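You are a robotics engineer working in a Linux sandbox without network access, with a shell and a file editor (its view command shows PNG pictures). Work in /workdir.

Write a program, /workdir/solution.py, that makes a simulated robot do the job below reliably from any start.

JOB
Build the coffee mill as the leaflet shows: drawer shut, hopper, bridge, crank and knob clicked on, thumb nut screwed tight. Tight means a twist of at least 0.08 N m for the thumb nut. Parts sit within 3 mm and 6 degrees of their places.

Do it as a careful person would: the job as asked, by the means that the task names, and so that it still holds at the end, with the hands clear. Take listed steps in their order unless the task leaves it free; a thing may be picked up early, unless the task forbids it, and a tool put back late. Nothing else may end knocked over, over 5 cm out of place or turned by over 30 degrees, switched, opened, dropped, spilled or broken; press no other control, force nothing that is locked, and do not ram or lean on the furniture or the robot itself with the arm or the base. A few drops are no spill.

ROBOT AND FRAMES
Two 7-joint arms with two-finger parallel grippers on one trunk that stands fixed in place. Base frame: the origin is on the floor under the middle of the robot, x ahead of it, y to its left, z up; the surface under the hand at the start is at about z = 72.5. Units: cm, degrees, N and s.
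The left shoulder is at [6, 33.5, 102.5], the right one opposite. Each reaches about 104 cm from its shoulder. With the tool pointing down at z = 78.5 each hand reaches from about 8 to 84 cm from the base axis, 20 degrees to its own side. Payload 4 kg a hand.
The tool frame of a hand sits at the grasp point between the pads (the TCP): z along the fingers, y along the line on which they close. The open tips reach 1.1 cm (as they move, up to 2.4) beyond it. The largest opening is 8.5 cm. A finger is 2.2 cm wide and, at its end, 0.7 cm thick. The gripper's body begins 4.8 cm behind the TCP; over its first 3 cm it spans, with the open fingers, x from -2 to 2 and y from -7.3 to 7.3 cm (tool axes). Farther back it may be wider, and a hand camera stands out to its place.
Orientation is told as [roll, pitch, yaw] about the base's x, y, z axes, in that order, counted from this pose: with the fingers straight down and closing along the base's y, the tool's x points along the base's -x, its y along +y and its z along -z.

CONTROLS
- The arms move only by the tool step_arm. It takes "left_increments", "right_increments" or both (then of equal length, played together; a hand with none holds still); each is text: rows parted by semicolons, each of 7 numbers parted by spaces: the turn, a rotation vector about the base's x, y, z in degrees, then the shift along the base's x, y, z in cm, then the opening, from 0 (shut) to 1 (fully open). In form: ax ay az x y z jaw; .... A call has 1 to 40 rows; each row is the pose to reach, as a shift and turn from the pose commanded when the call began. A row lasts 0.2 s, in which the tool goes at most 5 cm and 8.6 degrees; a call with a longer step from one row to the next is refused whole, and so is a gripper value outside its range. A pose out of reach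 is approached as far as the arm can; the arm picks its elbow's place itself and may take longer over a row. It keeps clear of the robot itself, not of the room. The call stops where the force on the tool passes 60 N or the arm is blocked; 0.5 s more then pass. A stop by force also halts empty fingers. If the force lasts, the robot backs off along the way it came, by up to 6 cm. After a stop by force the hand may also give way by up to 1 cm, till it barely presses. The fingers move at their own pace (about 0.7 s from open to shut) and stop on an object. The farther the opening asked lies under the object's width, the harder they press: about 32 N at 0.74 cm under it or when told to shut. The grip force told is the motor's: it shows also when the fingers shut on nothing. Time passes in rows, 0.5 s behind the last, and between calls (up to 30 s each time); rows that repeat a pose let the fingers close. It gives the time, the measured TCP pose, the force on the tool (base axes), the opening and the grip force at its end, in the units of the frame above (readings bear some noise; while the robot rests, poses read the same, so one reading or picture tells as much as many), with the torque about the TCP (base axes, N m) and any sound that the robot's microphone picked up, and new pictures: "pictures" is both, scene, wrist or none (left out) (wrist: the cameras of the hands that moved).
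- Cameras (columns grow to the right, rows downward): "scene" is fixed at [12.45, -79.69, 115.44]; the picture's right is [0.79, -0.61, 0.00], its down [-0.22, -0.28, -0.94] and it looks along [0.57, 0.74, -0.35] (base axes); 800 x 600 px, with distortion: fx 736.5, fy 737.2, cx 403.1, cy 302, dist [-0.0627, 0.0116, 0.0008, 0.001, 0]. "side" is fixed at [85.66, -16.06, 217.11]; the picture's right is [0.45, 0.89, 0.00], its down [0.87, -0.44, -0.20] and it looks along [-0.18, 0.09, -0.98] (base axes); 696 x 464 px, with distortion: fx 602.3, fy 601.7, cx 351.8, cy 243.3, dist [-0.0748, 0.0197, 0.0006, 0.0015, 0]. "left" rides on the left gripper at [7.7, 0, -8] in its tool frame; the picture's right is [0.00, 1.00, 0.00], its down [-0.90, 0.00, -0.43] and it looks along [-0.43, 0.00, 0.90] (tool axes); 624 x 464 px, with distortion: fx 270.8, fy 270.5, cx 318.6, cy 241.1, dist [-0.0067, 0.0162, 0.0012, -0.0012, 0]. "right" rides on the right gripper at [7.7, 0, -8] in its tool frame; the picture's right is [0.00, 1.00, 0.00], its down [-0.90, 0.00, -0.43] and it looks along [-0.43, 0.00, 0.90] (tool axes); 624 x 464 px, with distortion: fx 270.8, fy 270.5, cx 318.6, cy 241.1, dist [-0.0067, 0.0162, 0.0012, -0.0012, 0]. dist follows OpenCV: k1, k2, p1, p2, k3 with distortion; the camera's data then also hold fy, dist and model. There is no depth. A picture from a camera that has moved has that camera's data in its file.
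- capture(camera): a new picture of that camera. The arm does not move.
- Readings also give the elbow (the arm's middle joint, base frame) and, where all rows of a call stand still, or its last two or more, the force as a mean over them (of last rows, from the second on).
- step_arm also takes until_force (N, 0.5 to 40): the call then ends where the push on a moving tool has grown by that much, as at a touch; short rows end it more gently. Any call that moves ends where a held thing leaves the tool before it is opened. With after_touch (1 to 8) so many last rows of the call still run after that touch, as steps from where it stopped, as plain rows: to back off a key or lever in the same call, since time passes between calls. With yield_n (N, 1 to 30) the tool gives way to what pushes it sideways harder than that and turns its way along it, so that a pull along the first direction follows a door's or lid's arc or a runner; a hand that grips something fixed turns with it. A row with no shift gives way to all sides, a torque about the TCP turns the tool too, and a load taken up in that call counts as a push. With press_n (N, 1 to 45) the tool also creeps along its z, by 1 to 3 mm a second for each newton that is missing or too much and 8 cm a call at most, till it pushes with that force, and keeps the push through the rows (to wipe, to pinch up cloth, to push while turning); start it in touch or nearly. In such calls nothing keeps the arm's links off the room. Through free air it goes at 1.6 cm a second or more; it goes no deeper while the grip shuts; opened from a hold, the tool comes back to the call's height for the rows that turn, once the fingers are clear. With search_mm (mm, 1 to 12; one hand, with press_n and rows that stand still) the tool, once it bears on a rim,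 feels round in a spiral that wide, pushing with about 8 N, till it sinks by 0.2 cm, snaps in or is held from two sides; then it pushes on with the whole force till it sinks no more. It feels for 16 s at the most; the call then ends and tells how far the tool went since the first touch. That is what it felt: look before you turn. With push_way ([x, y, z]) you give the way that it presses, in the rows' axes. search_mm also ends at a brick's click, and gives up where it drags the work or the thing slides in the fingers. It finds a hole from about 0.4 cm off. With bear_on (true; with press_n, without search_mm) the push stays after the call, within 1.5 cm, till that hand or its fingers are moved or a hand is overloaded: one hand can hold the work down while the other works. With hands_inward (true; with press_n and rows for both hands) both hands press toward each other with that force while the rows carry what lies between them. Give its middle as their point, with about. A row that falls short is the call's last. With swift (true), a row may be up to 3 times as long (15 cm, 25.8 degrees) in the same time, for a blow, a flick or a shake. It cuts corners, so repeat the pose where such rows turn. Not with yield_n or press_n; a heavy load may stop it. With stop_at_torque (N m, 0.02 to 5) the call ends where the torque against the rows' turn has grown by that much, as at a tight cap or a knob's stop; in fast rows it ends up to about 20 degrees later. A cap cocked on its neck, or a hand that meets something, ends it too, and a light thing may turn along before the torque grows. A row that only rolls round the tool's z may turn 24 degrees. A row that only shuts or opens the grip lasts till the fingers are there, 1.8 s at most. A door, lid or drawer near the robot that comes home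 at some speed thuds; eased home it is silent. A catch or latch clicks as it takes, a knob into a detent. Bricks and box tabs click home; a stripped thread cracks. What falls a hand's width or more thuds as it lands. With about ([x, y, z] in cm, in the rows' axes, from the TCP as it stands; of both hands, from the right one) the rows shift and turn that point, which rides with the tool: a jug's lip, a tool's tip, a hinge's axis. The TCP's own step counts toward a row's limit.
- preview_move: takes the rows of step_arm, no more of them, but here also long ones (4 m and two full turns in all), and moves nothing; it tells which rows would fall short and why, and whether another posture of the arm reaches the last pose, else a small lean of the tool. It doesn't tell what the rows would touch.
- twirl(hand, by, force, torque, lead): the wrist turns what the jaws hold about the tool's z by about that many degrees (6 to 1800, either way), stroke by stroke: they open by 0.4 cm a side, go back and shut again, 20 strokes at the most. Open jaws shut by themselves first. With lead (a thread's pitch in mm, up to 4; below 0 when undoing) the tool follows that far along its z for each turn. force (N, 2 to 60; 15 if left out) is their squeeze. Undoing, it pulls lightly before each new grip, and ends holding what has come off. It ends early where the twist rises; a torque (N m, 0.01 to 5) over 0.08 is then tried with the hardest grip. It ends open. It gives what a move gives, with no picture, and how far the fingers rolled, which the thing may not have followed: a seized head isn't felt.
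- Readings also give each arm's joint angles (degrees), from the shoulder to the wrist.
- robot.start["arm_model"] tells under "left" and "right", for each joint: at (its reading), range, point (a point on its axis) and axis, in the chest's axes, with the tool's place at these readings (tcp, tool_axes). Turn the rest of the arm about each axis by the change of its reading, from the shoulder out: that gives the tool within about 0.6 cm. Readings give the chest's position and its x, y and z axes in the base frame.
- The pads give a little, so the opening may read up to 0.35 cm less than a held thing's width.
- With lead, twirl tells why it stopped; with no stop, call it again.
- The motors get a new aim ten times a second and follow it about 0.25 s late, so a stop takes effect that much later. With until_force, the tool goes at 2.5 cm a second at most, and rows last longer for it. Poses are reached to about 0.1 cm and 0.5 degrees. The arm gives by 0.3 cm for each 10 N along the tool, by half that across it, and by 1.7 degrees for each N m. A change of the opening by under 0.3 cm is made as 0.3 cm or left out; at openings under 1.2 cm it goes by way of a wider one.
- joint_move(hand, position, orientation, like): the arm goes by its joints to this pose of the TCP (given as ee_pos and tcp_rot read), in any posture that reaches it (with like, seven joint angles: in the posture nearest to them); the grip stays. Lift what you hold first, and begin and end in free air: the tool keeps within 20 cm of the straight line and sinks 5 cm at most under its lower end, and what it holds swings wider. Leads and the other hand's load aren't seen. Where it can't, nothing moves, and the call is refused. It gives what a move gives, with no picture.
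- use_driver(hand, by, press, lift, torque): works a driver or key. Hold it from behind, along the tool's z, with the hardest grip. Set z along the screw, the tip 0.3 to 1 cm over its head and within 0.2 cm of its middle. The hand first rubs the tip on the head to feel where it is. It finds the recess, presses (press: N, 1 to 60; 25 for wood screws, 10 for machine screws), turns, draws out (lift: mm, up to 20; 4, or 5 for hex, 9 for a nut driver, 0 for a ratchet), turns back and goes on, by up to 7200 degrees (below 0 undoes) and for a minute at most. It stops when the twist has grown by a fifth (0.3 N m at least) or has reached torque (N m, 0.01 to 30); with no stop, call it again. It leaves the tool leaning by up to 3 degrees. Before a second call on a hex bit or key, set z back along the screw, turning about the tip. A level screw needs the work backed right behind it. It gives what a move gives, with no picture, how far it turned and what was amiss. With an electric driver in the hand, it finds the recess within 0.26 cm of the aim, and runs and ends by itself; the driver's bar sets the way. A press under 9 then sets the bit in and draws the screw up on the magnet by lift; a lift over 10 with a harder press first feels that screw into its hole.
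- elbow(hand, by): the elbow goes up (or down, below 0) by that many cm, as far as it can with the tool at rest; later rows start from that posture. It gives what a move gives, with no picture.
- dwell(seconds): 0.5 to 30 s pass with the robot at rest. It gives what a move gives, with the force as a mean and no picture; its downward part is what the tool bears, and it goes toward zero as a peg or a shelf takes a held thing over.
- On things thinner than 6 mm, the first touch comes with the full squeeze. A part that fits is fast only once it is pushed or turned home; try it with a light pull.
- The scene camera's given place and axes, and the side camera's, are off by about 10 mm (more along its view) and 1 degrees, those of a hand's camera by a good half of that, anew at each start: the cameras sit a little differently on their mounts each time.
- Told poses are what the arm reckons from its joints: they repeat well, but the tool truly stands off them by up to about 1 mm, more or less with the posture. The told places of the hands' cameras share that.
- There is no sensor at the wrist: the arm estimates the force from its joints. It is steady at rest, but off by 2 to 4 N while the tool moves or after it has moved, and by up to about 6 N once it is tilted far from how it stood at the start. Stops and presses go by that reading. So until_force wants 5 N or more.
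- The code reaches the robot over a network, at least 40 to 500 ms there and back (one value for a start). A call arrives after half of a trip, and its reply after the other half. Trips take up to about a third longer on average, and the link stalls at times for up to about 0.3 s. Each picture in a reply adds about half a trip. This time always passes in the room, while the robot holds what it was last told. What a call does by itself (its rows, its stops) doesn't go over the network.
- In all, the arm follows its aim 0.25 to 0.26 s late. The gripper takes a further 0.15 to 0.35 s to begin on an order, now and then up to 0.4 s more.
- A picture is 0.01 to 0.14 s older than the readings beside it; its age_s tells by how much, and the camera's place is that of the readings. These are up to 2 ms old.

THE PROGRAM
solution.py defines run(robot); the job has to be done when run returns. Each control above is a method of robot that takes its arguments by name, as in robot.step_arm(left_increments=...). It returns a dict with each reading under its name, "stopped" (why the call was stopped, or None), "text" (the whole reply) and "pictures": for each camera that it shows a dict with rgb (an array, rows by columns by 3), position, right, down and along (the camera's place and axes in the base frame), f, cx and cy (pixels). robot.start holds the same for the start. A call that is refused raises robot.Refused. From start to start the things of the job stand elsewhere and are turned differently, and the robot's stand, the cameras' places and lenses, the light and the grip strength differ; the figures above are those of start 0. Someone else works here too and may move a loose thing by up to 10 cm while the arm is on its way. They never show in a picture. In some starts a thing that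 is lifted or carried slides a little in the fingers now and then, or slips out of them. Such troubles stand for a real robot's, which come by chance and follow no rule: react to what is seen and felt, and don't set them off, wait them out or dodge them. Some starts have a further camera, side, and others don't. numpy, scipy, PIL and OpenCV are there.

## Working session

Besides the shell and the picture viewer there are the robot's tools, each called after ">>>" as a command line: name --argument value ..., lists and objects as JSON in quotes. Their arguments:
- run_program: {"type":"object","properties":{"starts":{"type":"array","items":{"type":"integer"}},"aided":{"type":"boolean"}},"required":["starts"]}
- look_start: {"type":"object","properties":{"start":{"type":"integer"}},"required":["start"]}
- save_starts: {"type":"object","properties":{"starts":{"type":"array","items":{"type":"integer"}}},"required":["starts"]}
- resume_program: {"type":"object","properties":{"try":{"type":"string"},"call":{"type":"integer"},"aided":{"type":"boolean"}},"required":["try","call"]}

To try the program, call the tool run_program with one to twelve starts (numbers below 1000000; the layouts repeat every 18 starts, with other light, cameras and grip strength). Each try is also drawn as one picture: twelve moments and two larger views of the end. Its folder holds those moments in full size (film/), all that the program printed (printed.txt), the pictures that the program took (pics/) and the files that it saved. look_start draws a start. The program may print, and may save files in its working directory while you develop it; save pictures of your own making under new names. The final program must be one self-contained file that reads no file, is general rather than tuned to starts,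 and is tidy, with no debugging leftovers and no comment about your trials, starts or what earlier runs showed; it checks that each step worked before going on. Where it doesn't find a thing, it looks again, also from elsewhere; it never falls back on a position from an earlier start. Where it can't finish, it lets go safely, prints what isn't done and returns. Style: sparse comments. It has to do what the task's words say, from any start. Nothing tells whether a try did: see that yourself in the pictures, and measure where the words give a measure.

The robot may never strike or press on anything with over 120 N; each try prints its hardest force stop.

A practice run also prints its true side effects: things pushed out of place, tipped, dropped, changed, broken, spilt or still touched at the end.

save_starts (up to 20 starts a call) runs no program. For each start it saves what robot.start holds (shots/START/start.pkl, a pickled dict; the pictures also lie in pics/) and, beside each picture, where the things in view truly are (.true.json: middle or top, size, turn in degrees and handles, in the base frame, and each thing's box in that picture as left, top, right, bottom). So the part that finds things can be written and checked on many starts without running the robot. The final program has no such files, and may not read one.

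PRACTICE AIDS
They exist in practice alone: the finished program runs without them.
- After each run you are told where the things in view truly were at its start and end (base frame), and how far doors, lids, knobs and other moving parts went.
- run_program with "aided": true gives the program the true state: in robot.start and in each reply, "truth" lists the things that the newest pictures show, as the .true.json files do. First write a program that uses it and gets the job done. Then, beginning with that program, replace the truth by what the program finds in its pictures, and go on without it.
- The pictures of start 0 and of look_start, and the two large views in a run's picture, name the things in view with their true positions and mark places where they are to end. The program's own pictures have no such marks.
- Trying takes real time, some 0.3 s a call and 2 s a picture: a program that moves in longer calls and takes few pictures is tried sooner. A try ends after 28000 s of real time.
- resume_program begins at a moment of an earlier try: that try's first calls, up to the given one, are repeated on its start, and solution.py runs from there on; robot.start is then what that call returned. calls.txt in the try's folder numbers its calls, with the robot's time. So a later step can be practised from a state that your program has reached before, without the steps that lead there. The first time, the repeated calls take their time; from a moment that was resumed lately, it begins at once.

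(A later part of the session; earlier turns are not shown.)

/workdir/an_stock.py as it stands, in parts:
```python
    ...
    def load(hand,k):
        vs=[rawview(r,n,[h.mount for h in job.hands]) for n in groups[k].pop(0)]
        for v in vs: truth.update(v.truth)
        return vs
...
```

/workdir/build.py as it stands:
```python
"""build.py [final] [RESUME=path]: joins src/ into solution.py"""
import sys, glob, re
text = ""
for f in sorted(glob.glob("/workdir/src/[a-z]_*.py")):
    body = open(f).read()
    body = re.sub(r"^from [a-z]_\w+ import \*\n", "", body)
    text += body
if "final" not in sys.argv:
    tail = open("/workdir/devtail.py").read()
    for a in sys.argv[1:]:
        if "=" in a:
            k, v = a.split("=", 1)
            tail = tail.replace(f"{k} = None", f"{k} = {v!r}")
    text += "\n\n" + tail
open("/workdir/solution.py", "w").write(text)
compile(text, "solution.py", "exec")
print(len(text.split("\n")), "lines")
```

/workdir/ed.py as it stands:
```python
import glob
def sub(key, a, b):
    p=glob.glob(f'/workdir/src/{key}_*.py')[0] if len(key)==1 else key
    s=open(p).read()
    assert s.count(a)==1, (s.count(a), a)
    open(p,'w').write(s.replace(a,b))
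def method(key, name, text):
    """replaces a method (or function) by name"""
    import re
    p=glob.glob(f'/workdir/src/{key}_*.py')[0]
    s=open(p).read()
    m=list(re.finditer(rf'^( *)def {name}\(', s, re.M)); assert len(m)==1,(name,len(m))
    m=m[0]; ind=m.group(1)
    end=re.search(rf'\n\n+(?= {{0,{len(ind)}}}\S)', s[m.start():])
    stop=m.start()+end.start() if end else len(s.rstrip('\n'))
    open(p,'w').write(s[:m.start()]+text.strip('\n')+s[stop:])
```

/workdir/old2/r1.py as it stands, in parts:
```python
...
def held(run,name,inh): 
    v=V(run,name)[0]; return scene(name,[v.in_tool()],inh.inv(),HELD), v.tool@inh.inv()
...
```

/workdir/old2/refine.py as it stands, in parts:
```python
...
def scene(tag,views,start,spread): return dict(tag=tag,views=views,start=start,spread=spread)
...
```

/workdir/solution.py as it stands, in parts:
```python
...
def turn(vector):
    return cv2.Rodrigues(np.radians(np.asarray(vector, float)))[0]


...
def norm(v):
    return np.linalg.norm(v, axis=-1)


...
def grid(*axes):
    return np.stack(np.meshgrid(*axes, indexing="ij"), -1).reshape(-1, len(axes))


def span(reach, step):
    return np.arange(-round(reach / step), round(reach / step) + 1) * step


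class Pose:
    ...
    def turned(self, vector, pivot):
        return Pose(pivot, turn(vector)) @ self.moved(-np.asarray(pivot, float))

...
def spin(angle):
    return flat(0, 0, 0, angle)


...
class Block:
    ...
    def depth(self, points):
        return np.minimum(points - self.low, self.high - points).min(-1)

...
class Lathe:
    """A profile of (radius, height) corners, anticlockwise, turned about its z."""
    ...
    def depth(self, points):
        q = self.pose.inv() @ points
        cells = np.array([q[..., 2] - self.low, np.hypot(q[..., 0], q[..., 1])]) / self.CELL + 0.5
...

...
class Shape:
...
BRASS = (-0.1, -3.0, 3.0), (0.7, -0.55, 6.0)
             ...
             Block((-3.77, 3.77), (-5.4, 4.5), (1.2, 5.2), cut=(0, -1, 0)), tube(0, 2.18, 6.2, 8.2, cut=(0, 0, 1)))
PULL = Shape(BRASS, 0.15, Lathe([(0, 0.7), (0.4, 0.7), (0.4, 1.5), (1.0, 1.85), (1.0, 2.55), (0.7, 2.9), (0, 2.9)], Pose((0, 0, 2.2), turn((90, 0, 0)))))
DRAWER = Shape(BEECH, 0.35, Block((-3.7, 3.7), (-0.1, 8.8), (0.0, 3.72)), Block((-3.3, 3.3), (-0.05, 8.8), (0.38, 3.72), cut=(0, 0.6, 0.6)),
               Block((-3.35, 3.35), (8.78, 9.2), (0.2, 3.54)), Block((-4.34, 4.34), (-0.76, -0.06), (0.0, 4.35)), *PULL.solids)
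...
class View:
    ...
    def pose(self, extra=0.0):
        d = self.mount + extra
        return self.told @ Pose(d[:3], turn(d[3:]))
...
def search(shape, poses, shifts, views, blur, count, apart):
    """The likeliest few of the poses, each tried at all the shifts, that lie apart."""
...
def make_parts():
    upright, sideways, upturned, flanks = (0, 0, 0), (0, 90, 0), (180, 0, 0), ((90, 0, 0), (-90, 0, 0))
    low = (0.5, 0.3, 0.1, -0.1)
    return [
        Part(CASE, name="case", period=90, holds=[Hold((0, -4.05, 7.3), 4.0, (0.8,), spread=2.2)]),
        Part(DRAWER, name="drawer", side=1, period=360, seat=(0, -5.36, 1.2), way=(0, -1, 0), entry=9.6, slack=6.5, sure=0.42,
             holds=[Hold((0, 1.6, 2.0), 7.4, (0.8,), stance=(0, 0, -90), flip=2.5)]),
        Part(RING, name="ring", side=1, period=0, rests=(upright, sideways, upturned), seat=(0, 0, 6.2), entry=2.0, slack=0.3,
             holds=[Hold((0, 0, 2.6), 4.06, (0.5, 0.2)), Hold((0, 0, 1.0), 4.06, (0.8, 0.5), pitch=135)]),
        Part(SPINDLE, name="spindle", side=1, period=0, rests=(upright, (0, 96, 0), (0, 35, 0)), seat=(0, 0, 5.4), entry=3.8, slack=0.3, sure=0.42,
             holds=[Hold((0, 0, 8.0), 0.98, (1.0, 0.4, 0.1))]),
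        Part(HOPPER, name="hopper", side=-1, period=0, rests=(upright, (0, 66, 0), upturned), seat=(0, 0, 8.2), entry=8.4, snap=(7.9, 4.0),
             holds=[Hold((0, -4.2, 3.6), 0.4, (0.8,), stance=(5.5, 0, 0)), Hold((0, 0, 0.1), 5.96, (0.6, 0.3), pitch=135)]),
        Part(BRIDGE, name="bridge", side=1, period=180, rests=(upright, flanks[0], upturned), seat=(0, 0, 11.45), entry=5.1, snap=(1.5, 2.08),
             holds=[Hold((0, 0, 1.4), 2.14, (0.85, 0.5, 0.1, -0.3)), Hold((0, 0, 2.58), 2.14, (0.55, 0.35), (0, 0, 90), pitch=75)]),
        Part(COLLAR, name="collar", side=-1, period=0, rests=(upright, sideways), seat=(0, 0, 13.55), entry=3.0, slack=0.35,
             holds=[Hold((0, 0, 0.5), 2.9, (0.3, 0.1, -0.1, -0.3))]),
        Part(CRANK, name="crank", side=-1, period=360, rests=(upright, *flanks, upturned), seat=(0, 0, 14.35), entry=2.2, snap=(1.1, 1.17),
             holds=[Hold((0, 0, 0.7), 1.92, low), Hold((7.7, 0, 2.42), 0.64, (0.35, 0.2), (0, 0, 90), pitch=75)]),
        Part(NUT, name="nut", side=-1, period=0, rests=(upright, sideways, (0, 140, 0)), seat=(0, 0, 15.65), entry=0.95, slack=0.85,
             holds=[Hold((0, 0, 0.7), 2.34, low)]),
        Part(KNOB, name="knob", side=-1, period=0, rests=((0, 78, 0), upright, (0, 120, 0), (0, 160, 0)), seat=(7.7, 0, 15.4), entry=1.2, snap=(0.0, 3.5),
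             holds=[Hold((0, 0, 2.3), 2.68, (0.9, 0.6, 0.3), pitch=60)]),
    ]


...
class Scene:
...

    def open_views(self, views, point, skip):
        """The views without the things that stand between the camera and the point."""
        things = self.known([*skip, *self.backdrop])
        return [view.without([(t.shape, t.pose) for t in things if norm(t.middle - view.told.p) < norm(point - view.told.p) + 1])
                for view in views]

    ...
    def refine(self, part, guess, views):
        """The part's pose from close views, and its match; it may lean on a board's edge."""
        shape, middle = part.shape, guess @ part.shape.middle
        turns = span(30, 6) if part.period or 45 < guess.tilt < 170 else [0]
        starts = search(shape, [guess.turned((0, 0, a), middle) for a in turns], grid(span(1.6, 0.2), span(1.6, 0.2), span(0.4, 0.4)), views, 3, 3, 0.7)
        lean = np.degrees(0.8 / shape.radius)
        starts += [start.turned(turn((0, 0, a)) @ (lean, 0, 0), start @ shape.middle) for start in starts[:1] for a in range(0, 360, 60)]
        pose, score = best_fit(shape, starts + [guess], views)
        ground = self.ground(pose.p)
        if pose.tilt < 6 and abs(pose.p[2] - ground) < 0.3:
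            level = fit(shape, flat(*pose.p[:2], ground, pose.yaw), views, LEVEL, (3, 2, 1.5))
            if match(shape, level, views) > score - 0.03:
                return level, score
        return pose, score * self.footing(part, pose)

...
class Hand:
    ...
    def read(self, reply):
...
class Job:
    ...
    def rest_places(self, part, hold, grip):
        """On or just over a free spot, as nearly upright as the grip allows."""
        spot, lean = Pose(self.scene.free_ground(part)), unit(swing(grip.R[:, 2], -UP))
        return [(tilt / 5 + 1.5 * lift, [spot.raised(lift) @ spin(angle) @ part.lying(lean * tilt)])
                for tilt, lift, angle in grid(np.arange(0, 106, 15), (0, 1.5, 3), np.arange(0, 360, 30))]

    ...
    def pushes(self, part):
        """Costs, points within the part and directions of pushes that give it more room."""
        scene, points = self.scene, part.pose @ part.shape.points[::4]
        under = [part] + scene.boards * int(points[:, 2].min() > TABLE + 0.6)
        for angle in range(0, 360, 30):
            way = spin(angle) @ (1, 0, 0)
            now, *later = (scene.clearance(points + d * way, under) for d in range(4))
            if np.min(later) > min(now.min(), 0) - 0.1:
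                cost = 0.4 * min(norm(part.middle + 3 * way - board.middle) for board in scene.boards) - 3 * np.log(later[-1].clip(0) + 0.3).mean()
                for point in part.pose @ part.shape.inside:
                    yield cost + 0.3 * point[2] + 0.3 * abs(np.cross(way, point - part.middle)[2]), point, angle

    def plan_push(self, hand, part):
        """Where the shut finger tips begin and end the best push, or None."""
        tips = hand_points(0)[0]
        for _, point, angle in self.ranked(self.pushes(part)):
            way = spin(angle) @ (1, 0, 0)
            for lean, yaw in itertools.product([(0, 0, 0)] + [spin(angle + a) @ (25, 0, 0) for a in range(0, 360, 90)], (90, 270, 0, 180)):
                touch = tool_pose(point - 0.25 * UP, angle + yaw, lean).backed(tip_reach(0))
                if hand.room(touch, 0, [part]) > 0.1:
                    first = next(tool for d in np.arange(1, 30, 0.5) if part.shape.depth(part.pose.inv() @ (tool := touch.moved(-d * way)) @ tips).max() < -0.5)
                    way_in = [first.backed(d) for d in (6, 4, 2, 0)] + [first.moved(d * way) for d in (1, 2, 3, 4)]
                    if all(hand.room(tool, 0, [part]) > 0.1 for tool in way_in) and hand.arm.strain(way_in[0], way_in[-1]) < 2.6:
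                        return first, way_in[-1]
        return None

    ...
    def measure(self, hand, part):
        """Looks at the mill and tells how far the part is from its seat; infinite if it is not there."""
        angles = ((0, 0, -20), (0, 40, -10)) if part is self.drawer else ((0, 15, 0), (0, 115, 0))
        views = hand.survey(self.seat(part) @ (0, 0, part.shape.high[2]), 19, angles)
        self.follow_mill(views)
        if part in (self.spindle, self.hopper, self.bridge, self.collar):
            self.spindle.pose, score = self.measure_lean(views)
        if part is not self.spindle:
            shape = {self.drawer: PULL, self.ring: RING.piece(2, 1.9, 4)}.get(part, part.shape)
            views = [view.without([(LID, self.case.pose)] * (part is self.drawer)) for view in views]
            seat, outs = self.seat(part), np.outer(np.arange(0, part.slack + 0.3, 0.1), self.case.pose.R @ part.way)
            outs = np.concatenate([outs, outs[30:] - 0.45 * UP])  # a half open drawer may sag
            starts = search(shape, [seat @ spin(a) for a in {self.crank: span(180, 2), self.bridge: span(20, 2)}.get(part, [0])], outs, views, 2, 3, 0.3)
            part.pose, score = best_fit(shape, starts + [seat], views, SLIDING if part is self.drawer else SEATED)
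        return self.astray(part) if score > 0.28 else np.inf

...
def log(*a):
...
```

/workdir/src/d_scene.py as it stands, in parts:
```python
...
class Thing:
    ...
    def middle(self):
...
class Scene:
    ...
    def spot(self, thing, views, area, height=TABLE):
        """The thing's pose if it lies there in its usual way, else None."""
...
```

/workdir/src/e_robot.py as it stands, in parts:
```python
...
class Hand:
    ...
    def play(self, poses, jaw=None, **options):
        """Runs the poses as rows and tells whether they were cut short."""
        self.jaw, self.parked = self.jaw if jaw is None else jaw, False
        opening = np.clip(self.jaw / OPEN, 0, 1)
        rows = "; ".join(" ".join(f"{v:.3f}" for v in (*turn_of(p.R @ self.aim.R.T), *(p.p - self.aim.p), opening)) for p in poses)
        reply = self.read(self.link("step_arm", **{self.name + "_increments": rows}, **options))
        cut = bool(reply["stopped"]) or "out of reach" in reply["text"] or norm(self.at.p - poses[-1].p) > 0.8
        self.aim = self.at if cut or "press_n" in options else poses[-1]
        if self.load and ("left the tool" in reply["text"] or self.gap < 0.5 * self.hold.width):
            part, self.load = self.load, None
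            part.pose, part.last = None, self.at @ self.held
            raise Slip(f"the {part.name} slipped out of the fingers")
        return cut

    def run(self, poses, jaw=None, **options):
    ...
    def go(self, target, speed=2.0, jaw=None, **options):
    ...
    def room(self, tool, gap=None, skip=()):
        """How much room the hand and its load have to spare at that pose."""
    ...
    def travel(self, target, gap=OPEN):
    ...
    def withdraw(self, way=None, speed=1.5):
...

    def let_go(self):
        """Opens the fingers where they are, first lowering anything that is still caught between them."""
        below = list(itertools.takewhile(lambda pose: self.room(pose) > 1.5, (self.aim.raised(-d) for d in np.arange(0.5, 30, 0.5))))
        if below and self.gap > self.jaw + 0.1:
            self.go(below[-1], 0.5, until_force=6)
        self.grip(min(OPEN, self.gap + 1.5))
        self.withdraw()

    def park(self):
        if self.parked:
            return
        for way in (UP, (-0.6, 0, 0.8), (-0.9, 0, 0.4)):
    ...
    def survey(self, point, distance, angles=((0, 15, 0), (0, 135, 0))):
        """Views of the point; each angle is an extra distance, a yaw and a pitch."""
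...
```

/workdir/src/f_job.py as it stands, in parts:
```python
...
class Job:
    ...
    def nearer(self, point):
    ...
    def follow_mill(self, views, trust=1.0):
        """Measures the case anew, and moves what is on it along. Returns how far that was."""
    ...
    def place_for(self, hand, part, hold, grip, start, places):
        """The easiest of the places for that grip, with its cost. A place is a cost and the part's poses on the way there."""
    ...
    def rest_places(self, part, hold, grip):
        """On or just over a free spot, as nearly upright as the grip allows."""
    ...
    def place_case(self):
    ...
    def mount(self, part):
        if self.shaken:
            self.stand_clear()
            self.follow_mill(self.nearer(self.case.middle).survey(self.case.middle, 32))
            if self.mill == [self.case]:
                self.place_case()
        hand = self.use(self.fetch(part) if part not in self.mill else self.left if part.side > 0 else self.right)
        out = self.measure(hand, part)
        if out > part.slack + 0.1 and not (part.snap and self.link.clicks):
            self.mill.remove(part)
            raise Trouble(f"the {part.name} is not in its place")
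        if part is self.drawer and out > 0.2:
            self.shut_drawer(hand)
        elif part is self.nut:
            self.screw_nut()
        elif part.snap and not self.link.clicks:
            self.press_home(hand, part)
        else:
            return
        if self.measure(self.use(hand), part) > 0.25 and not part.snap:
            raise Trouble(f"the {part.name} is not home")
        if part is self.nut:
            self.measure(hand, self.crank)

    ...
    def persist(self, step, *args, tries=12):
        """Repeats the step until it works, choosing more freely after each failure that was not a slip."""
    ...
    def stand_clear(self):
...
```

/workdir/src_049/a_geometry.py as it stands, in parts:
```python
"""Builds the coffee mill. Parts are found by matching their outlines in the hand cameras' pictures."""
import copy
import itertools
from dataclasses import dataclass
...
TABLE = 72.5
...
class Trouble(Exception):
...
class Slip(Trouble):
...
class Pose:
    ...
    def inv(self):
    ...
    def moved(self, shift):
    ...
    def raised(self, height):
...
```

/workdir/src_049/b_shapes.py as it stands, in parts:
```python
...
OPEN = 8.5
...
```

```bash
cd /workdir && python - <<'E'
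from ed import *
sub('a','import copy\n','import contextlib\nimport copy\n')
sub('e','''            part, self.load = self.load, None
            part.pose, part.last = None, self.at @ self.held
            raise Slip(f"the {part.name} slipped out of the fingers")
        return cut
''','''            raise Slip(f"the {self.lose_load().name} slipped out of the fingers")
        return cut

    def lose_load(self):
        part, self.load = self.load, None
        part.pose, part.last = None, self.at @ self.held
        return part
''')
method('e','let_go','''
    def let_go(self):
        """Opens the fingers where they are, first lowering anything that is still between them."""
        below = list(itertools.takewhile(lambda pose: self.room(pose) > 0.3, (self.aim.raised(-d) for d in np.arange(0.5, 30, 0.5))))
        if below and self.gap > self.jaw + 0.1:
            self.go(below[-1], 0.5, until_force=6)
        if self.load:
            self.lose_load()
        self.grip(min(OPEN, self.gap + 1.5))
        self.withdraw()
''')
method('f','recover','''
    def set_aside(self, hand, elsewhere):
        """Puts the load back where it lay, or else on a free spot."""
        part, grip = hand.load, hand.held.inv()
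        place = part.pose
        if part is not self.case and (elsewhere or part.middle[2] > TABLE + 7.5):
            place = self.place_for(hand, part, hand.hold, grip, hand.aim, self.rest_places(part, hand.hold, grip))[1] or place
        self.put_down(hand, place)

    def recover(self):
        for hand in self.hands:
            for elsewhere in (False, True, True):
                if hand.load:
                    with contextlib.suppress(Trouble):
                        self.set_aside(hand, elsewhere)
            if not hand.parked and (hand.jaw == 0 or hand.room(hand.aim) < 1.0):
                hand.let_go()
''')
sub('f','''            self.follow_mill(self.nearer(self.case.middle).survey(self.case.middle, 32))
            if self.mill == [self.case]:
                self.place_case()
''','''            if self.mill == [self.case]:
                self.place_case()
            else:
                self.follow_mill(self.nearer(self.case.middle).survey(self.case.middle, 32))
''')
E
cat > hook_rec.py <<'E'
real_insert, real_put, count = Job.insert, Job.put_down, {"insert": 0, "put": 0}
def insert(self, hand, part, angle, real=real_insert, count=count):
    count["insert"] += 1
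    if count["insert"] <= 2:
        hand.travel(hand.aim.moved(np.array([0, -4, 6])))
        count["put"] = 1 if count["insert"] == 1 else 3
        raise Trouble("forced")
    return real(self, hand, part, angle)
def put_down(self, hand, pose, real=real_put, count=count):
    if count["put"]:
        count["put"] -= 1
        raise Trouble("forced put")
    return real(self, hand, pose)
Job.insert, Job.put_down = insert, put_down
job.link.clicks = 0
job.persist(job.mount, job.drawer)
count["insert"] = 0
job.persist(job.mount, job.ring)
job.stand_clear()
E
grep STATE runs/054_start228/log.txt | head -1; python build.py RESUME=/workdir/runs/054_start228/state_drawer.pkl HOOK=/workdir/hook_rec.py
```

```text
STATE drawer at call 82
1748 lines
```

>>> resume_program --try "054_start228" --call 82 --aided true

```text
start 228: the program ran to its end; ended at 509 s after 154 calls; force stops 0; side effects: none; picture: runs/055_start228/film.png
truly, at the start (base frame, cm): coffee mill case middle [60.9, 13.0, 76.6], turned 88.0 degrees; grounds drawer middle [43.7, 30.9, 75.5], turned 59.0 degrees; burr ring middle [46.6, 43.1, 74.8], turned 162.0 degrees; burr spindle middle [59.2, 30.4, 79.1], turned -88.0 degrees; notched collar middle [48.5, -27.9, 72.9], turned -90.0 degrees; bean hopper middle [63.9, -5.1, 75.3], turned 176.0 degrees; bearing bridge middle [62.7, 43.7, 74.0], turned 0.0 degrees; mill crank middle [52.9, -12.0, 74.4], turned 159.0 degrees; thumb nut middle [54.9, -22.3, 74.2], turned 135.0 degrees; crank knob middle [43.8, -10.9, 74.5], turned 119.0 degrees; green prep board middle [51.9, -12.6, 72.9], turned -99.0 degrees; cream prep board middle [49.0, 35.6, 73.4], turned -88.0 degrees; yellow beaker middle [63.5, -40.0, 76.9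], turned -90.0 degrees; green beaker middle [73.0, -35.5, 76.9], turned -90.0 degrees
truly, at the end (base frame, cm): coffee mill case middle [51.1, 8.3, 76.6], turned -89.0 degrees; grounds drawer middle [48.4, 8.3, 75.9], turned -89.0 degrees; burr ring middle [50.8, 8.2, 80.2], turned 160.0 degrees; burr spindle middle [59.2, 30.4, 79.1], turned -88.0 degrees; notched collar middle [48.5, -27.9, 72.9], turned -90.0 degrees; bean hopper middle [63.9, -5.1, 75.3], turned 176.0 degrees; bearing bridge middle [62.7, 43.7, 74.0], turned 0.0 degrees; mill crank middle [52.9, -12.0, 74.4], turned 159.0 degrees; thumb nut middle [54.9, -22.3, 74.2], turned 135.0 degrees; crank knob middle [43.8, -10.9, 74.5], turned 119.0 degrees; cream prep board middle [49.0, 35.6, 73.4], turned -88.0 degrees; yellow beaker middle [63.5, -40.0, 76.9], turned -90.0 degrees; yellow beaker lid middle [62.5, -50.5, 73.5], turned -90.0 degrees
Trouble: forced.
Trouble: forced.
Trouble: forced.
Trouble: forced.
calls 236 t 509.1 cpu 37
```

```bash
cd /workdir && awk '/^> recover/{f=1} f{print} /^< recover/{f=0}' runs/055_start228/log.txt | cut -c1-150 | grep -v "^. recover" | head -40; grep -c thud runs/055_start228/log.txt
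```

```text
  > set_aside left False
  ! set_aside: forced put
  > set_aside left True
    > put_down left <41.69 28.85 74.80 y-30.0 t0.0>
      #93 step_arm left 13  t=220.9 [42.48, 30.21, 78.48] [0.1, -0.1, 60.1] F [0.7, 0.1, -0.5] gap 7.4 
      #94 step_arm left 4 [('until_force', 7)] t=222.4 [42.53, 30.18, 77.42] [0.1, -0.1, 60.1] F [-0.4, 1.1, 0.0] gap 7.4 
      #95 step_arm left 1  t=223.7 [42.52, 30.18, 77.42] [0.1, -0.1, 60.1] F [0.1, 1.3, 0.9] gap 8.48 
      #96 step_arm left 3  t=225.0 [42.5, 30.14, 81.42] [0.0, -0.2, 60.1] F [0.8, 1.8, -0.5] gap 8.52 
    < put_down   cpu 0.1
  < set_aside   cpu 0.2
  > set_aside left False
  ! set_aside: forced put
  > set_aside left True
  ! set_aside: forced put
  > set_aside left True
  ! set_aside: forced put
  #109 step_arm left 14 [('until_force', 6)] t=252.5 [42.4, 26.08, 76.47] [0.1, 0.3, -119.4] F [1.0, 0.6, -0.1] gap 7.4 
  #110 step_arm left 1  t=253.8 [42.44, 26.11, 76.47] [0.1, 0.3, -119.4] F [1.1, 0.7, 0.8] gap 8.52 
  #111 step_arm left 1  t=254.6 [42.45, 26.1, 77.47] [0.1, 0.3, -119.4] F [0.5, 0.7, -0.3] gap 8.52 
  > set_aside left False
  ! set_aside: forced put
  > set_aside left True
    > put_down left <41.03 39.52 74.80 y60.0 t0.0>
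      #174 step_arm left 9  t=396.1 [41.0, 39.52, 80.1] [0.1, 0.1, 74.8] F [0.7, 0.6, -1.6] gap 4.12 
      #175 step_arm left 4 [('until_force', 7)] t=397.6 [41.01, 39.5, 78.99] [0.1, 0.1, 74.7] F [1.2, 0.2, -0.6] gap 4.12 
      #176 step_arm left 1  t=398.8 [41.01, 39.51, 79.02] [0.1, 0.1, 74.7] F [0.3, 0.5, 0.8] gap 5.24 
      #177 step_arm left 2  t=399.9 [41.0, 39.47, 81.02] [0.0, 0.1, 74.7] F [0.5, 1.3, -0.4] gap 5.24 
    < put_down   cpu 0.0
  < set_aside   cpu 0.2
  > set_aside left False
  ! set_aside: forced put
  > set_aside left True
  ! set_aside: forced put
  > set_aside left True
  ! set_aside: forced put
  #196 step_arm left 14 [('until_force', 6)] t=437.2 [40.93, 35.47, 77.98] [-0.8, -0.4, 83.0] F [0.0, 1.0, -0.6] gap 4.08 
  #197 step_arm left 1  t=438.7 [40.94, 35.47, 77.93] [-0.8, -0.4, 83.0] F [0.0, 0.7, 0.9] gap 5.6 
  #198 step_arm left 1  t=439.6 [40.89, 35.42, 78.95] [-0.8, -0.4, 83.0] F [0.7, -0.1, -0.2] gap 5.64 
0
```

```bash
cd /workdir && python - <<'E'
from ed import *
sub('f','(0, 1.5, 3), np.arange(0, 360, 30))]','(0.05, 1.5, 3), np.arange(0, 360, 30))]')
E
python build.py final && python -m pyflakes solution.py 2>&1 | head; awk 'length>145{print FILENAME": "FNR": "length}' src/*.py; grep -n "#" solution.py | cut -c1-150; rm -rf src_055; cp -r src src_055
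```

```text
1554 lines
python3.13: No module named pyflakes
src/b_shapes.py: 144: 153
src/d_scene.py: 81: 147
src/d_scene.py: 93: 154
src/d_scene.py: 186: 152
src/f_job.py: 233: 147
src/f_job.py: 245: 160
src/f_job.py: 492: 153
25:# ---------------------------------------------------------------- geometry
107:# ---------------------------------------------------------------- shapes
231:# Colours as bounds on log(red / green), log(blue / green) and log(green).
296:# ---------------------------------------------------------------- pictures
306:    GAIN = np.float32(250)  # slopes and edge maps are kept as whole numbers
431:# How far a fit may stray: cm along, and degrees about, x, y and z.
522:# ---------------------------------------------------------------- the things on the table
528:    period: float = 180                # of its symmetry about z; 0 where it is round
529:    rests: tuple = ((0, 0, 0),)        # turns that give the ways it can lie, the usual one first
530:    margin: float = 0.1                # the room that it is given
531:    slew: float = 180                  # how far it may be turned from facing the robot
553:    point: tuple                       # between the pads
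555:    depths: tuple                      # how far the finger tips may reach past that point
556:    stance: tuple = (0, 0, 0)          # the hand's turn from pointing down and closing along y
557:    pitch: float = 0.0                 # the best lean about the closing line
558:    spread: float = 1.8                # how much wider the fingers open
559:    flip: float = 0.0                  # the cost of turning the camera to the other side
569:    side: int = 0                      # the half of the table that is searched first
570:    holds: tuple = ()                  # the one that takes it to its seat, then one that sets it upright
571:    seat: tuple = (0, 0, 0)            # its place, in the case's frame
572:    way: tuple = (0, 0, 1)             # the direction that it comes from
573:    entry: float = 0.0                 # how far from its seat it is free of the mill
574:    slack: float = 0.45                # how far from its seat it may rest before it is pushed or turned home
575:    snap: tuple = None                 # the gap and the height of the finger tips that press it home
576:    sure: float = 0.5                  # the match that ends a search for it
577:    last: Pose = None                  # where it was before it got lost
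578:    misses: int = 0                    # how often it has caught on the way in
725:# ---------------------------------------------------------------- arms
975:# ---------------------------------------------------------------- the job
1003:    # ------------------------------------------------------------ looking
1127:    # ------------------------------------------------------------ picking up and setting down
1249:    # ------------------------------------------------------------ the case
1284:    # ------------------------------------------------------------ fitting parts
1361:            if part is self.drawer:  # it may have pushed the case, which cannot be seen from here
1462:            outs = np.concatenate([outs, outs[30:] - 0.45 * UP])  # a half open drawer may sag
1500:    # ------------------------------------------------------------ the whole
```

```bash
cd /workdir && python - <<'E'
from ed import *
sub('b','''PULL = Shape(BRASS, 0.15, Lathe([(0, 0.7), (0.4, 0.7), (0.4, 1.5), (1.0, 1.85), (1.0, 2.55), (0.7, 2.9), (0, 2.9)], Pose((0, 0, 2.2), turn((90, 0, 0)))))''',
'''PULL = Shape(BRASS, 0.15, Lathe([(0, 0.7), (0.4, 0.7), (0.4, 1.5), (1.0, 1.85), (1.0, 2.55), (0.7, 2.9), (0, 2.9)],
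                                Pose((0, 0, 2.2), turn((90, 0, 0)))))''')
sub('d','''seat=(0, 0, 5.4), entry=3.8, slack=0.3, sure=0.42,
             holds=''','''seat=(0, 0, 5.4), entry=3.8, slack=0.3,
             sure=0.42, holds=''')
sub('d','''seat=(7.7, 0, 15.4), entry=1.2, snap=(0.0, 3.5),
             holds=''','''seat=(7.7, 0, 15.4), entry=1.2,
             snap=(0.0, 3.5), holds=''')
sub('d','''        starts = search(shape, [guess.turned((0, 0, a), middle) for a in turns], grid(span(1.6, 0.2), span(1.6, 0.2), span(0.4, 0.4)), views, 3, 3, 0.7)
''','''        shifts = grid(span(1.6, 0.2), span(1.6, 0.2), span(0.4, 0.4))
        starts = search(shape, [guess.turned((0, 0, a), middle) for a in turns], shifts, views, 3, 3, 0.7)
''')
sub('f','''                cost = 0.4 * min(norm(part.middle + 3 * way - board.middle) for board in scene.boards) - 3 * np.log(later[-1].clip(0) + 0.3).mean()
''','''                outward = min(norm(part.middle + 3 * way - board.middle) for board in scene.boards)
                cost = 0.4 * outward - 3 * np.log(later[-1].clip(0) + 0.3).mean()
''')
sub('f','''                    first = next(tool for d in np.arange(1, 30, 0.5) if part.shape.depth(part.pose.inv() @ (tool := touch.moved(-d * way)) @ tips).max() < -0.5)
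''','''                    behind = (touch.moved(-d * way) for d in np.arange(1, 30, 0.5))
                    first = next(tool for tool in behind if part.shape.depth(part.pose.inv() @ tool @ tips).max() < -0.5)
''')
sub('f','''            starts = search(shape, [seat @ spin(a) for a in {self.crank: span(180, 2), self.bridge: span(20, 2)}.get(part, [0])], outs, views, 2, 3, 0.3)
''','''            turns = {self.crank: span(180, 2), self.bridge: span(20, 2)}.get(part, [0])
            starts = search(shape, [seat @ spin(a) for a in turns], outs, views, 2, 3, 0.3)
''')
E
python build.py final && python - <<'E'
import ast,re,collections
src=open('/workdir/solution.py').read()
names=collections.Counter(re.findall(r'[A-Za-z_]\w*',src))
t=ast.parse(src)
defs=[n.name for n in ast.walk(t) if isinstance(n,(ast.FunctionDef,ast.ClassDef))]+[n.id for n in ast.walk(t) if isinstance(n,ast.Name) and isinstance(n.ctx,ast.Store)]+[n.attr for n in ast.walk(t) if isinstance(n,ast.Attribute) and isinstance(n.ctx,ast.Store)]
print('used once:',sorted({d for d in defs if names[d]<2}))
print('open(' in src.replace('open_views(',''), 'truth' in src, 'pickle' in src)
E
python -c "import solution"; md5sum solution.py; cp solution.py final_v1.py
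```

```text
1559 lines
used once: ['__call__', '__matmul__']
False False False
08053f21feba3f4acd7bfa2e105486f1  solution.py
```

>>> run_program --starts '[300,301,302,303,304,305]'

```text
start 300: the program ran to its end; ended at 955 s after 426 calls; force stops 0; side effects: none; picture: runs/056_start300/film.png
truly, at the start (base frame, cm): coffee mill case middle [60.9, 13.0, 76.6], turned 88.0 degrees; grounds drawer middle [43.7, 30.9, 75.5], turned 59.0 degrees; burr ring middle [46.6, 43.1, 74.8], turned 162.0 degrees; burr spindle middle [59.2, 30.4, 79.1], turned -88.0 degrees; notched collar middle [48.5, -27.9, 72.9], turned -90.0 degrees; bean hopper middle [63.9, -5.1, 75.3], turned 176.0 degrees; bearing bridge middle [62.7, 43.7, 74.0], turned 0.0 degrees; mill crank middle [52.9, -12.0, 74.4], turned 159.0 degrees; thumb nut middle [54.9, -22.3, 74.2], turned 135.0 degrees; crank knob middle [43.8, -10.9, 74.5], turned 119.0 degrees; cream prep board middle [49.0, 35.6, 73.4], turned -88.0 degrees; green prep board middle [51.9, -12.6, 72.9], turned -99.0 degrees
truly, at the end (base frame, cm): coffee mill case middle [51.0, 8.3, 76.6], turned -90.0 degrees; grounds drawer middle [48.3, 8.4, 75.9], turned -90.0 degrees; burr ring middle [50.7, 8.3, 80.2], turned -152.0 degrees; burr spindle middle [50.7, 8.3, 83.5], turned -74.0 degrees; notched collar middle [50.7, 8.3, 86.5], turned -88.0 degrees; bean hopper middle [50.7, 8.3, 82.7], turned 142.0 degrees; bearing bridge middle [50.7, 8.3, 85.1], turned -90.0 degrees; mill crank middle [50.7, 4.5, 88.0], turned -90.0 degrees; thumb nut middle [50.7, 8.2, 89.1], turned 86.0 degrees; crank knob middle [50.7, 0.4, 89.6], turned -38.0 degrees; cream prep board middle [49.0, 35.6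, 73.4], turned -88.0 degrees; yellow beaker middle [63.5, -40.0, 76.9], turned -90.0 degrees; yellow beaker lid middle [62.5, -50.5, 73.5], turned -90.0 degrees
Trouble: the knob slipped out of the fingers.
The coffee mill is built.

start 301: the program ran to its end; ended at 1709 s after 629 calls; force stops 0; side effects: none; picture: runs/056_start301/film.png
truly, at the start (base frame, cm): coffee mill case middle [54.4, 0.1, 76.6], turned 22.0 degrees; grounds drawer middle [47.4, 20.5, 75.5], turned -100.0 degrees; burr ring middle [56.4, 37.1, 74.8], turned -71.0 degrees; burr spindle middle [57.0, 23.4, 79.1], turned -86.0 degrees; notched collar middle [62.7, -32.8, 73.4], turned 109.0 degrees; bean hopper middle [59.5, -16.3, 75.3], turned -34.0 degrees; bearing bridge middle [47.5, 35.5, 74.0], turned 116.0 degrees; mill crank middle [38.5, -36.0, 74.1], turned -99.0 degrees; thumb nut middle [38.2, -14.1, 74.2], turned -152.0 degrees; crank knob middle [57.0, -35.6, 73.7], turned -87.0 degrees; cream prep board middle [46.7, 28.2, 73.4], turned -86.0 degrees; green prep board middle [46.0, -23.2, 72.9], turned -86.0 degrees; coffee mill leaflet middle [82.5, -8.3, 85.8], turned -93.0 degrees; green beaker middle [68.0, -45.5, 76.9], turned -90.0 degrees
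truly, at the end (base frame, cm): coffee mill case middle [49.8, 0.8, 76.6], turned -90.0 degrees; grounds drawer middle [47.1, 0.8, 75.9], turned -90.0 degrees; burr ring middle [49.6, 0.8, 80.2], turned -25.0 degrees; burr spindle middle [49.5, 0.8, 83.5], turned -79.0 degrees; notched collar middle [49.5, 0.8, 86.5], turned 77.0 degrees; bean hopper middle [49.5, 0.8, 82.7], turned -100.0 degrees; bearing bridge middle [49.5, 0.8, 85.1], turned 90.0 degrees; mill crank middle [49.4, -3.1, 88.0], turned -92.0 degrees; thumb nut middle [49.5, 0.7, 89.1], turned -130.0 degrees; crank knob middle [49.3, -7.1, 89.6], turned -128.0 degrees; cream prep board middle [46.7, 28.2, 73.4], turned -86.0 degrees; yellow beaker middle [58.5, -50.0, 76.9], turned -90.0 degrees; green prep board middle [46.0, -23.2, 72.9], turned -86.0 degrees; yellow beaker lid middle [57.5, -60.5, 73.5], turned -90.0 degrees; green beaker middle [68.0, -45.5, 76.9], turned -90.0 degrees
Trouble: the ring slipped out of the fingers.
Trouble: the spindle is not in its place.
Trouble: the crank has moved.
Trouble: the crank slipped out of the fingers.
Trouble: the nut slipped out of the fingers.
The coffee mill is built.

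start 302: the program ran to its end; ended at 914 s after 400 calls; force stops 0; side effects: none; picture: runs/056_start302/film.png
truly, at the start (base frame, cm): coffee mill case middle [61.5, 3.4, 76.6], turned -165.0 degrees; grounds drawer middle [40.5, 15.1, 75.5], turned 73.0 degrees; burr ring middle [49.3, 27.7, 74.8], turned 102.0 degrees; burr spindle middle [61.3, 19.7, 79.1], turned -89.0 degrees; notched collar middle [50.5, -35.9, 73.7], turned 47.0 degrees; bean hopper middle [65.2, -27.9, 75.3], turned -146.0 degrees; bearing bridge middle [66.8, 24.6, 74.0], turned 103.0 degrees; mill crank middle [36.8, -13.0, 73.6], turned 12.0 degrees; thumb nut middle [39.2, -37.3, 73.8], turned 146.0 degrees; crank knob middle [44.1, -26.2, 74.5], turned -105.0 degrees; cream prep board middle [51.2, 24.9, 73.4], turned -89.0 degrees; green prep board middle [55.2, -28.1, 72.9], turned -89.0 degrees; yellow beaker middle [63.5, -50.0, 76.9], turned -90.0 degrees; coffee mill leaflet middle [85.0, 7.7, 85.8], turned -91.0 degrees; green beaker middle [73.0, -45.5, 76.9], turned -90.0 degrees
truly, at the end (base frame, cm): coffee mill case middle [53.6, -0.2, 76.6], turned -90.0 degrees; grounds drawer middle [50.9, -0.3, 75.9], turned -90.0 degrees; burr ring middle [53.3, -0.2, 80.2], turned 124.0 degrees; burr spindle middle [53.3, -0.2, 83.5], turned -27.0 degrees; notched collar middle [53.3, -0.3, 86.5], turned 31.0 degrees; bean hopper middle [53.3, -0.2, 82.7], turned 179.0 degrees; bearing bridge middle [53.3, -0.2, 85.1], turned 90.0 degrees; mill crank middle [53.4, -4.1, 88.0], turned -89.0 degrees; thumb nut middle [53.3, -0.3, 89.1], turned 94.0 degrees; crank knob middle [53.4, -8.1, 89.6], turned -47.0 degrees; cream prep board middle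 [51.2, 24.9, 73.4], turned -89.0 degrees; green prep board middle [55.2, -28.1, 72.9], turned -89.0 degrees; yellow beaker middle [63.5, -50.0, 76.9], turned -90.0 degrees
The coffee mill is built.

start 303: the program ran to its end; ended at 1104 s after 477 calls; force stops 0; side effects: none; picture: runs/056_start303/film.png
truly, at the start (base frame, cm): coffee mill case middle [73.5, 16.2, 76.6], turned -179.0 degrees; grounds drawer middle [55.6, 25.0, 75.3], turned -102.0 degrees; burr ring middle [74.3, 40.1, 74.8], turned 77.0 degrees; burr spindle middle [72.5, 32.0, 79.1], turned -90.0 degrees; notched collar middle [74.9, -23.6, 73.7], turned -103.0 degrees; bean hopper middle [77.5, -11.0, 75.1], turned 63.0 degrees; bearing bridge middle [49.8, 50.0, 74.0], turned 158.0 degrees; mill crank middle [62.2, -15.5, 74.4], turned 81.0 degrees; thumb nut middle [49.9, -11.2, 74.2], turned -27.0 degrees; crank knob middle [56.7, -22.2, 74.5], turned 37.0 degrees; green prep board middle [62.4, -20.0, 72.9], turned -85.0 degrees; cream prep board middle [62.5, 37.5, 73.4], turned -90.0 degrees
truly, at the end (base frame, cm): coffee mill case middle [61.4, 2.8, 76.6], turned -90.0 degrees; grounds drawer middle [58.7, 2.8, 75.9], turned -90.0 degrees; burr ring middle [61.0, 2.8, 80.2], turned 51.0 degrees; burr spindle middle [61.1, 2.8, 83.5], turned -37.0 degrees; notched collar middle [61.1, 2.8, 86.5], turned -143.0 degrees; bean hopper middle [61.1, 2.8, 82.7], turned 145.0 degrees; bearing bridge middle [61.1, 2.8, 85.1], turned 90.0 degrees; mill crank middle [61.0, -1.1, 88.0], turned -91.0 degrees; thumb nut middle [61.1, 2.7, 89.1], turned 4.0 degrees; crank knob middle [61.0, -5.2, 89.6], turned -50.0 degrees; cream prep board middle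 [62.5, 37.5, 73.4], turned -90.0 degrees
Trouble: the ring slipped out of the fingers.
Trouble: the ring slipped out of the fingers.
Trouble: the bridge slipped out of the fingers.
The coffee mill is built.

start 304: the program ran to its end; ended at 952 s after 426 calls; force stops 0; side effects: none; picture: runs/056_start304/film.png
truly, at the start (base frame, cm): coffee mill case middle [57.5, 10.3, 76.6], turned 160.0 degrees; grounds drawer middle [36.2, 21.9, 75.5], turned 93.0 degrees; burr ring middle [36.8, 42.3, 74.8], turned -44.0 degrees; burr spindle middle [57.2, 27.1, 79.1], turned -87.0 degrees; notched collar middle [46.3, -28.4, 73.7], turned -143.0 degrees; bean hopper middle [61.9, -8.3, 75.1], turned 110.0 degrees; bearing bridge middle [45.5, 35.9, 74.3], turned -110.0 degrees; mill crank middle [63.9, -21.4, 74.1], turned 115.0 degrees; thumb nut middle [33.1, -10.5, 73.9], turned 102.0 degrees; crank knob middle [35.9, -18.2, 74.5], turned -5.0 degrees; cream prep board middle [46.9, 32.1, 73.4], turned -87.0 degrees; green prep board middle [48.3, -19.9, 72.9], turned -93.0 degrees
truly, at the end (base frame, cm): coffee mill case middle [48.4, 4.6, 76.6], turned -90.0 degrees; grounds drawer middle [45.7, 4.6, 75.9], turned -90.0 degrees; burr ring middle [48.1, 4.6, 80.2], turned -29.0 degrees; burr spindle middle [48.1, 4.6, 83.5], turned -48.0 degrees; notched collar middle [48.1, 4.6, 86.5], turned -53.0 degrees; bean hopper middle [48.1, 4.6, 82.7], turned 72.0 degrees; bearing bridge middle [48.1, 4.6, 85.1], turned -90.0 degrees; mill crank middle [48.2, 0.7, 88.0], turned -88.0 degrees; thumb nut middle [48.1, 4.5, 89.1], turned 41.0 degrees; crank knob middle [48.3, -3.3, 89.6], turned -38.0 degrees; cream prep board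 middle [46.9, 32.1, 73.4], turned -87.0 degrees; yellow beaker middle [58.5, -45.0, 76.9], turned -90.0 degrees; yellow beaker lid middle [57.5, -55.5, 73.5], turned -90.0 degrees; green prep board middle [48.3, -19.9, 72.9], turned -93.0 degrees; green beaker middle [68.0, -40.5, 76.9], turned -90.0 degrees; green beaker lid middle [57.5, -65.0, 73.5], turned -90.0 degrees
Trouble: the nut slipped out of the fingers.
The coffee mill is built.

start 305: the program ran to its end; ended at 2187 s after 1241 calls; force stops 0; side effects: none; picture: runs/056_start305/film.png
truly, at the start (base frame, cm): coffee mill case middle [52.8, 3.0, 76.6], turned -130.0 degrees; grounds drawer middle [34.9, 24.3, 75.5], turned -70.0 degrees; burr ring middle [32.3, 36.0, 74.5], turned -63.0 degrees; burr spindle middle [58.4, 25.4, 79.1], turned -90.0 degrees; notched collar middle [44.3, -9.0, 73.5], turned 1.0 degrees; bean hopper middle [56.5, -32.1, 75.1], turned 178.0 degrees; bearing bridge middle [62.8, 20.2, 74.0], turned 162.0 degrees; mill crank middle [39.5, -23.1, 74.4], turned 76.0 degrees; thumb nut middle [57.6, -14.8, 74.2], turned 153.0 degrees; crank knob middle [40.9, -33.2, 74.1], turned -113.0 degrees; cream prep board middle [48.4, 30.9, 73.4], turned -90.0 degrees; green prep board middle [47.2, -20.3, 72.9], turned -89.0 degrees; yellow beaker middle [58.5, -45.0, 76.9], turned -90.0 degrees; green beaker middle [68.0, -40.5, 76.9], turned -90.0 degrees; coffee mill leaflet middle [82.0, 14.6, 85.8], turned -95.0 degrees; purple beaker middle [77.5, -45.0, 76.9], turned -90.0 degrees
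truly, at the end (base frame, cm): coffee mill case middle [54.4, 3.6, 76.6], turned -85.0 degrees; grounds drawer middle [51.7, 3.3, 75.9], turned -85.0 degrees; burr ring middle [54.1, 3.5, 80.2], turned 4.0 degrees; burr spindle middle [54.1, 3.5, 83.5], turned -23.0 degrees; notched collar middle [44.2, -8.8, 73.5], turned -9.0 degrees; bean hopper middle [54.1, 3.5, 82.7], turned -50.0 degrees; bearing bridge middle [54.1, 3.5, 85.1], turned 95.0 degrees; mill crank middle [39.5, -23.1, 74.4], turned 76.0 degrees; thumb nut middle [54.1, 3.5, 89.7], turned -164.0 degrees; crank knob middle [40.9, -33.2, 74.1], turned -113.0 degrees; cream prep board middle [48.4, 30.9, 73.4], turned -90.0 degrees; yellow beaker middle [58.5, -45.0, 76.9], turned -90.0 degrees; green prep board middle [47.2, -20.3, 72.9], turned -89.0 degrees; yellow beaker lid middle [57.5, -55.5, 73.5], turned -90.0 degrees; green beaker middle [68.0, -40.5, 76.9], turned -90.0 degrees; green beaker lid middle [57.5, -65.0, 73.5], turned -90.0 degrees
Trouble: the drawer does not go in.
Trouble: the drawer does not go in.
Trouble: the fingers did not get hold of the collar.
Trouble: the fingers did not get hold of the collar.
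Trouble: the mill is not where it was.
Trouble: the fingers did not get hold of the collar.
Trouble: the collar was not found.
Trouble: the collar was not found.
Trouble: the collar was not found.
Trouble: the collar was not found.
Trouble: the collar was not found.
Trouble: the collar was not found.
Trouble: the collar was not found.
Trouble: the collar was not found.
Not done: collar, crank, nut, knob
```

```bash
cd /workdir; ls runs/056_start305 runs/056_start305/pics | head -20; ls runs/056_start305/pics | wc -l; head -3 runs/056_start305/calls.txt; python - <<'E'
import json,glob
f=sorted(glob.glob('/workdir/runs/056_start305/pics/*.json'))
print(f[5],json.load(open(f[5])))
E
```

```text
runs/056_start305:
calls.txt
film
film.png
pics
printed.txt
solution.py

runs/056_start305/pics:
000_left.json
000_left.png
000_right.json
000_right.png
000_scene.json
000_scene.png
000_side.json
000_side.png
005_left.json
005_left.png
007_left.json
1008
1 1.3 s step_arm
2 4.7 s joint_move
3 6.2 s step_arm
/workdir/runs/056_start305/pics/007_left.json {'position': [50.36, 36.04, 105.92], 'right': [0.0017, 1.0, -0.0006], 'down': [0.9022, -0.0013, 0.4313], 'along': [0.4313, -0.0013, -0.9022], 'f': 270.8, 'cx': 318.6, 'cy': 241.1, 'fy': 270.5, 'dist': [-0.0067, 0.0162, 0.0012, -0.0012, 0], 'model': 'radial', 'age_s': 0.031}
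```

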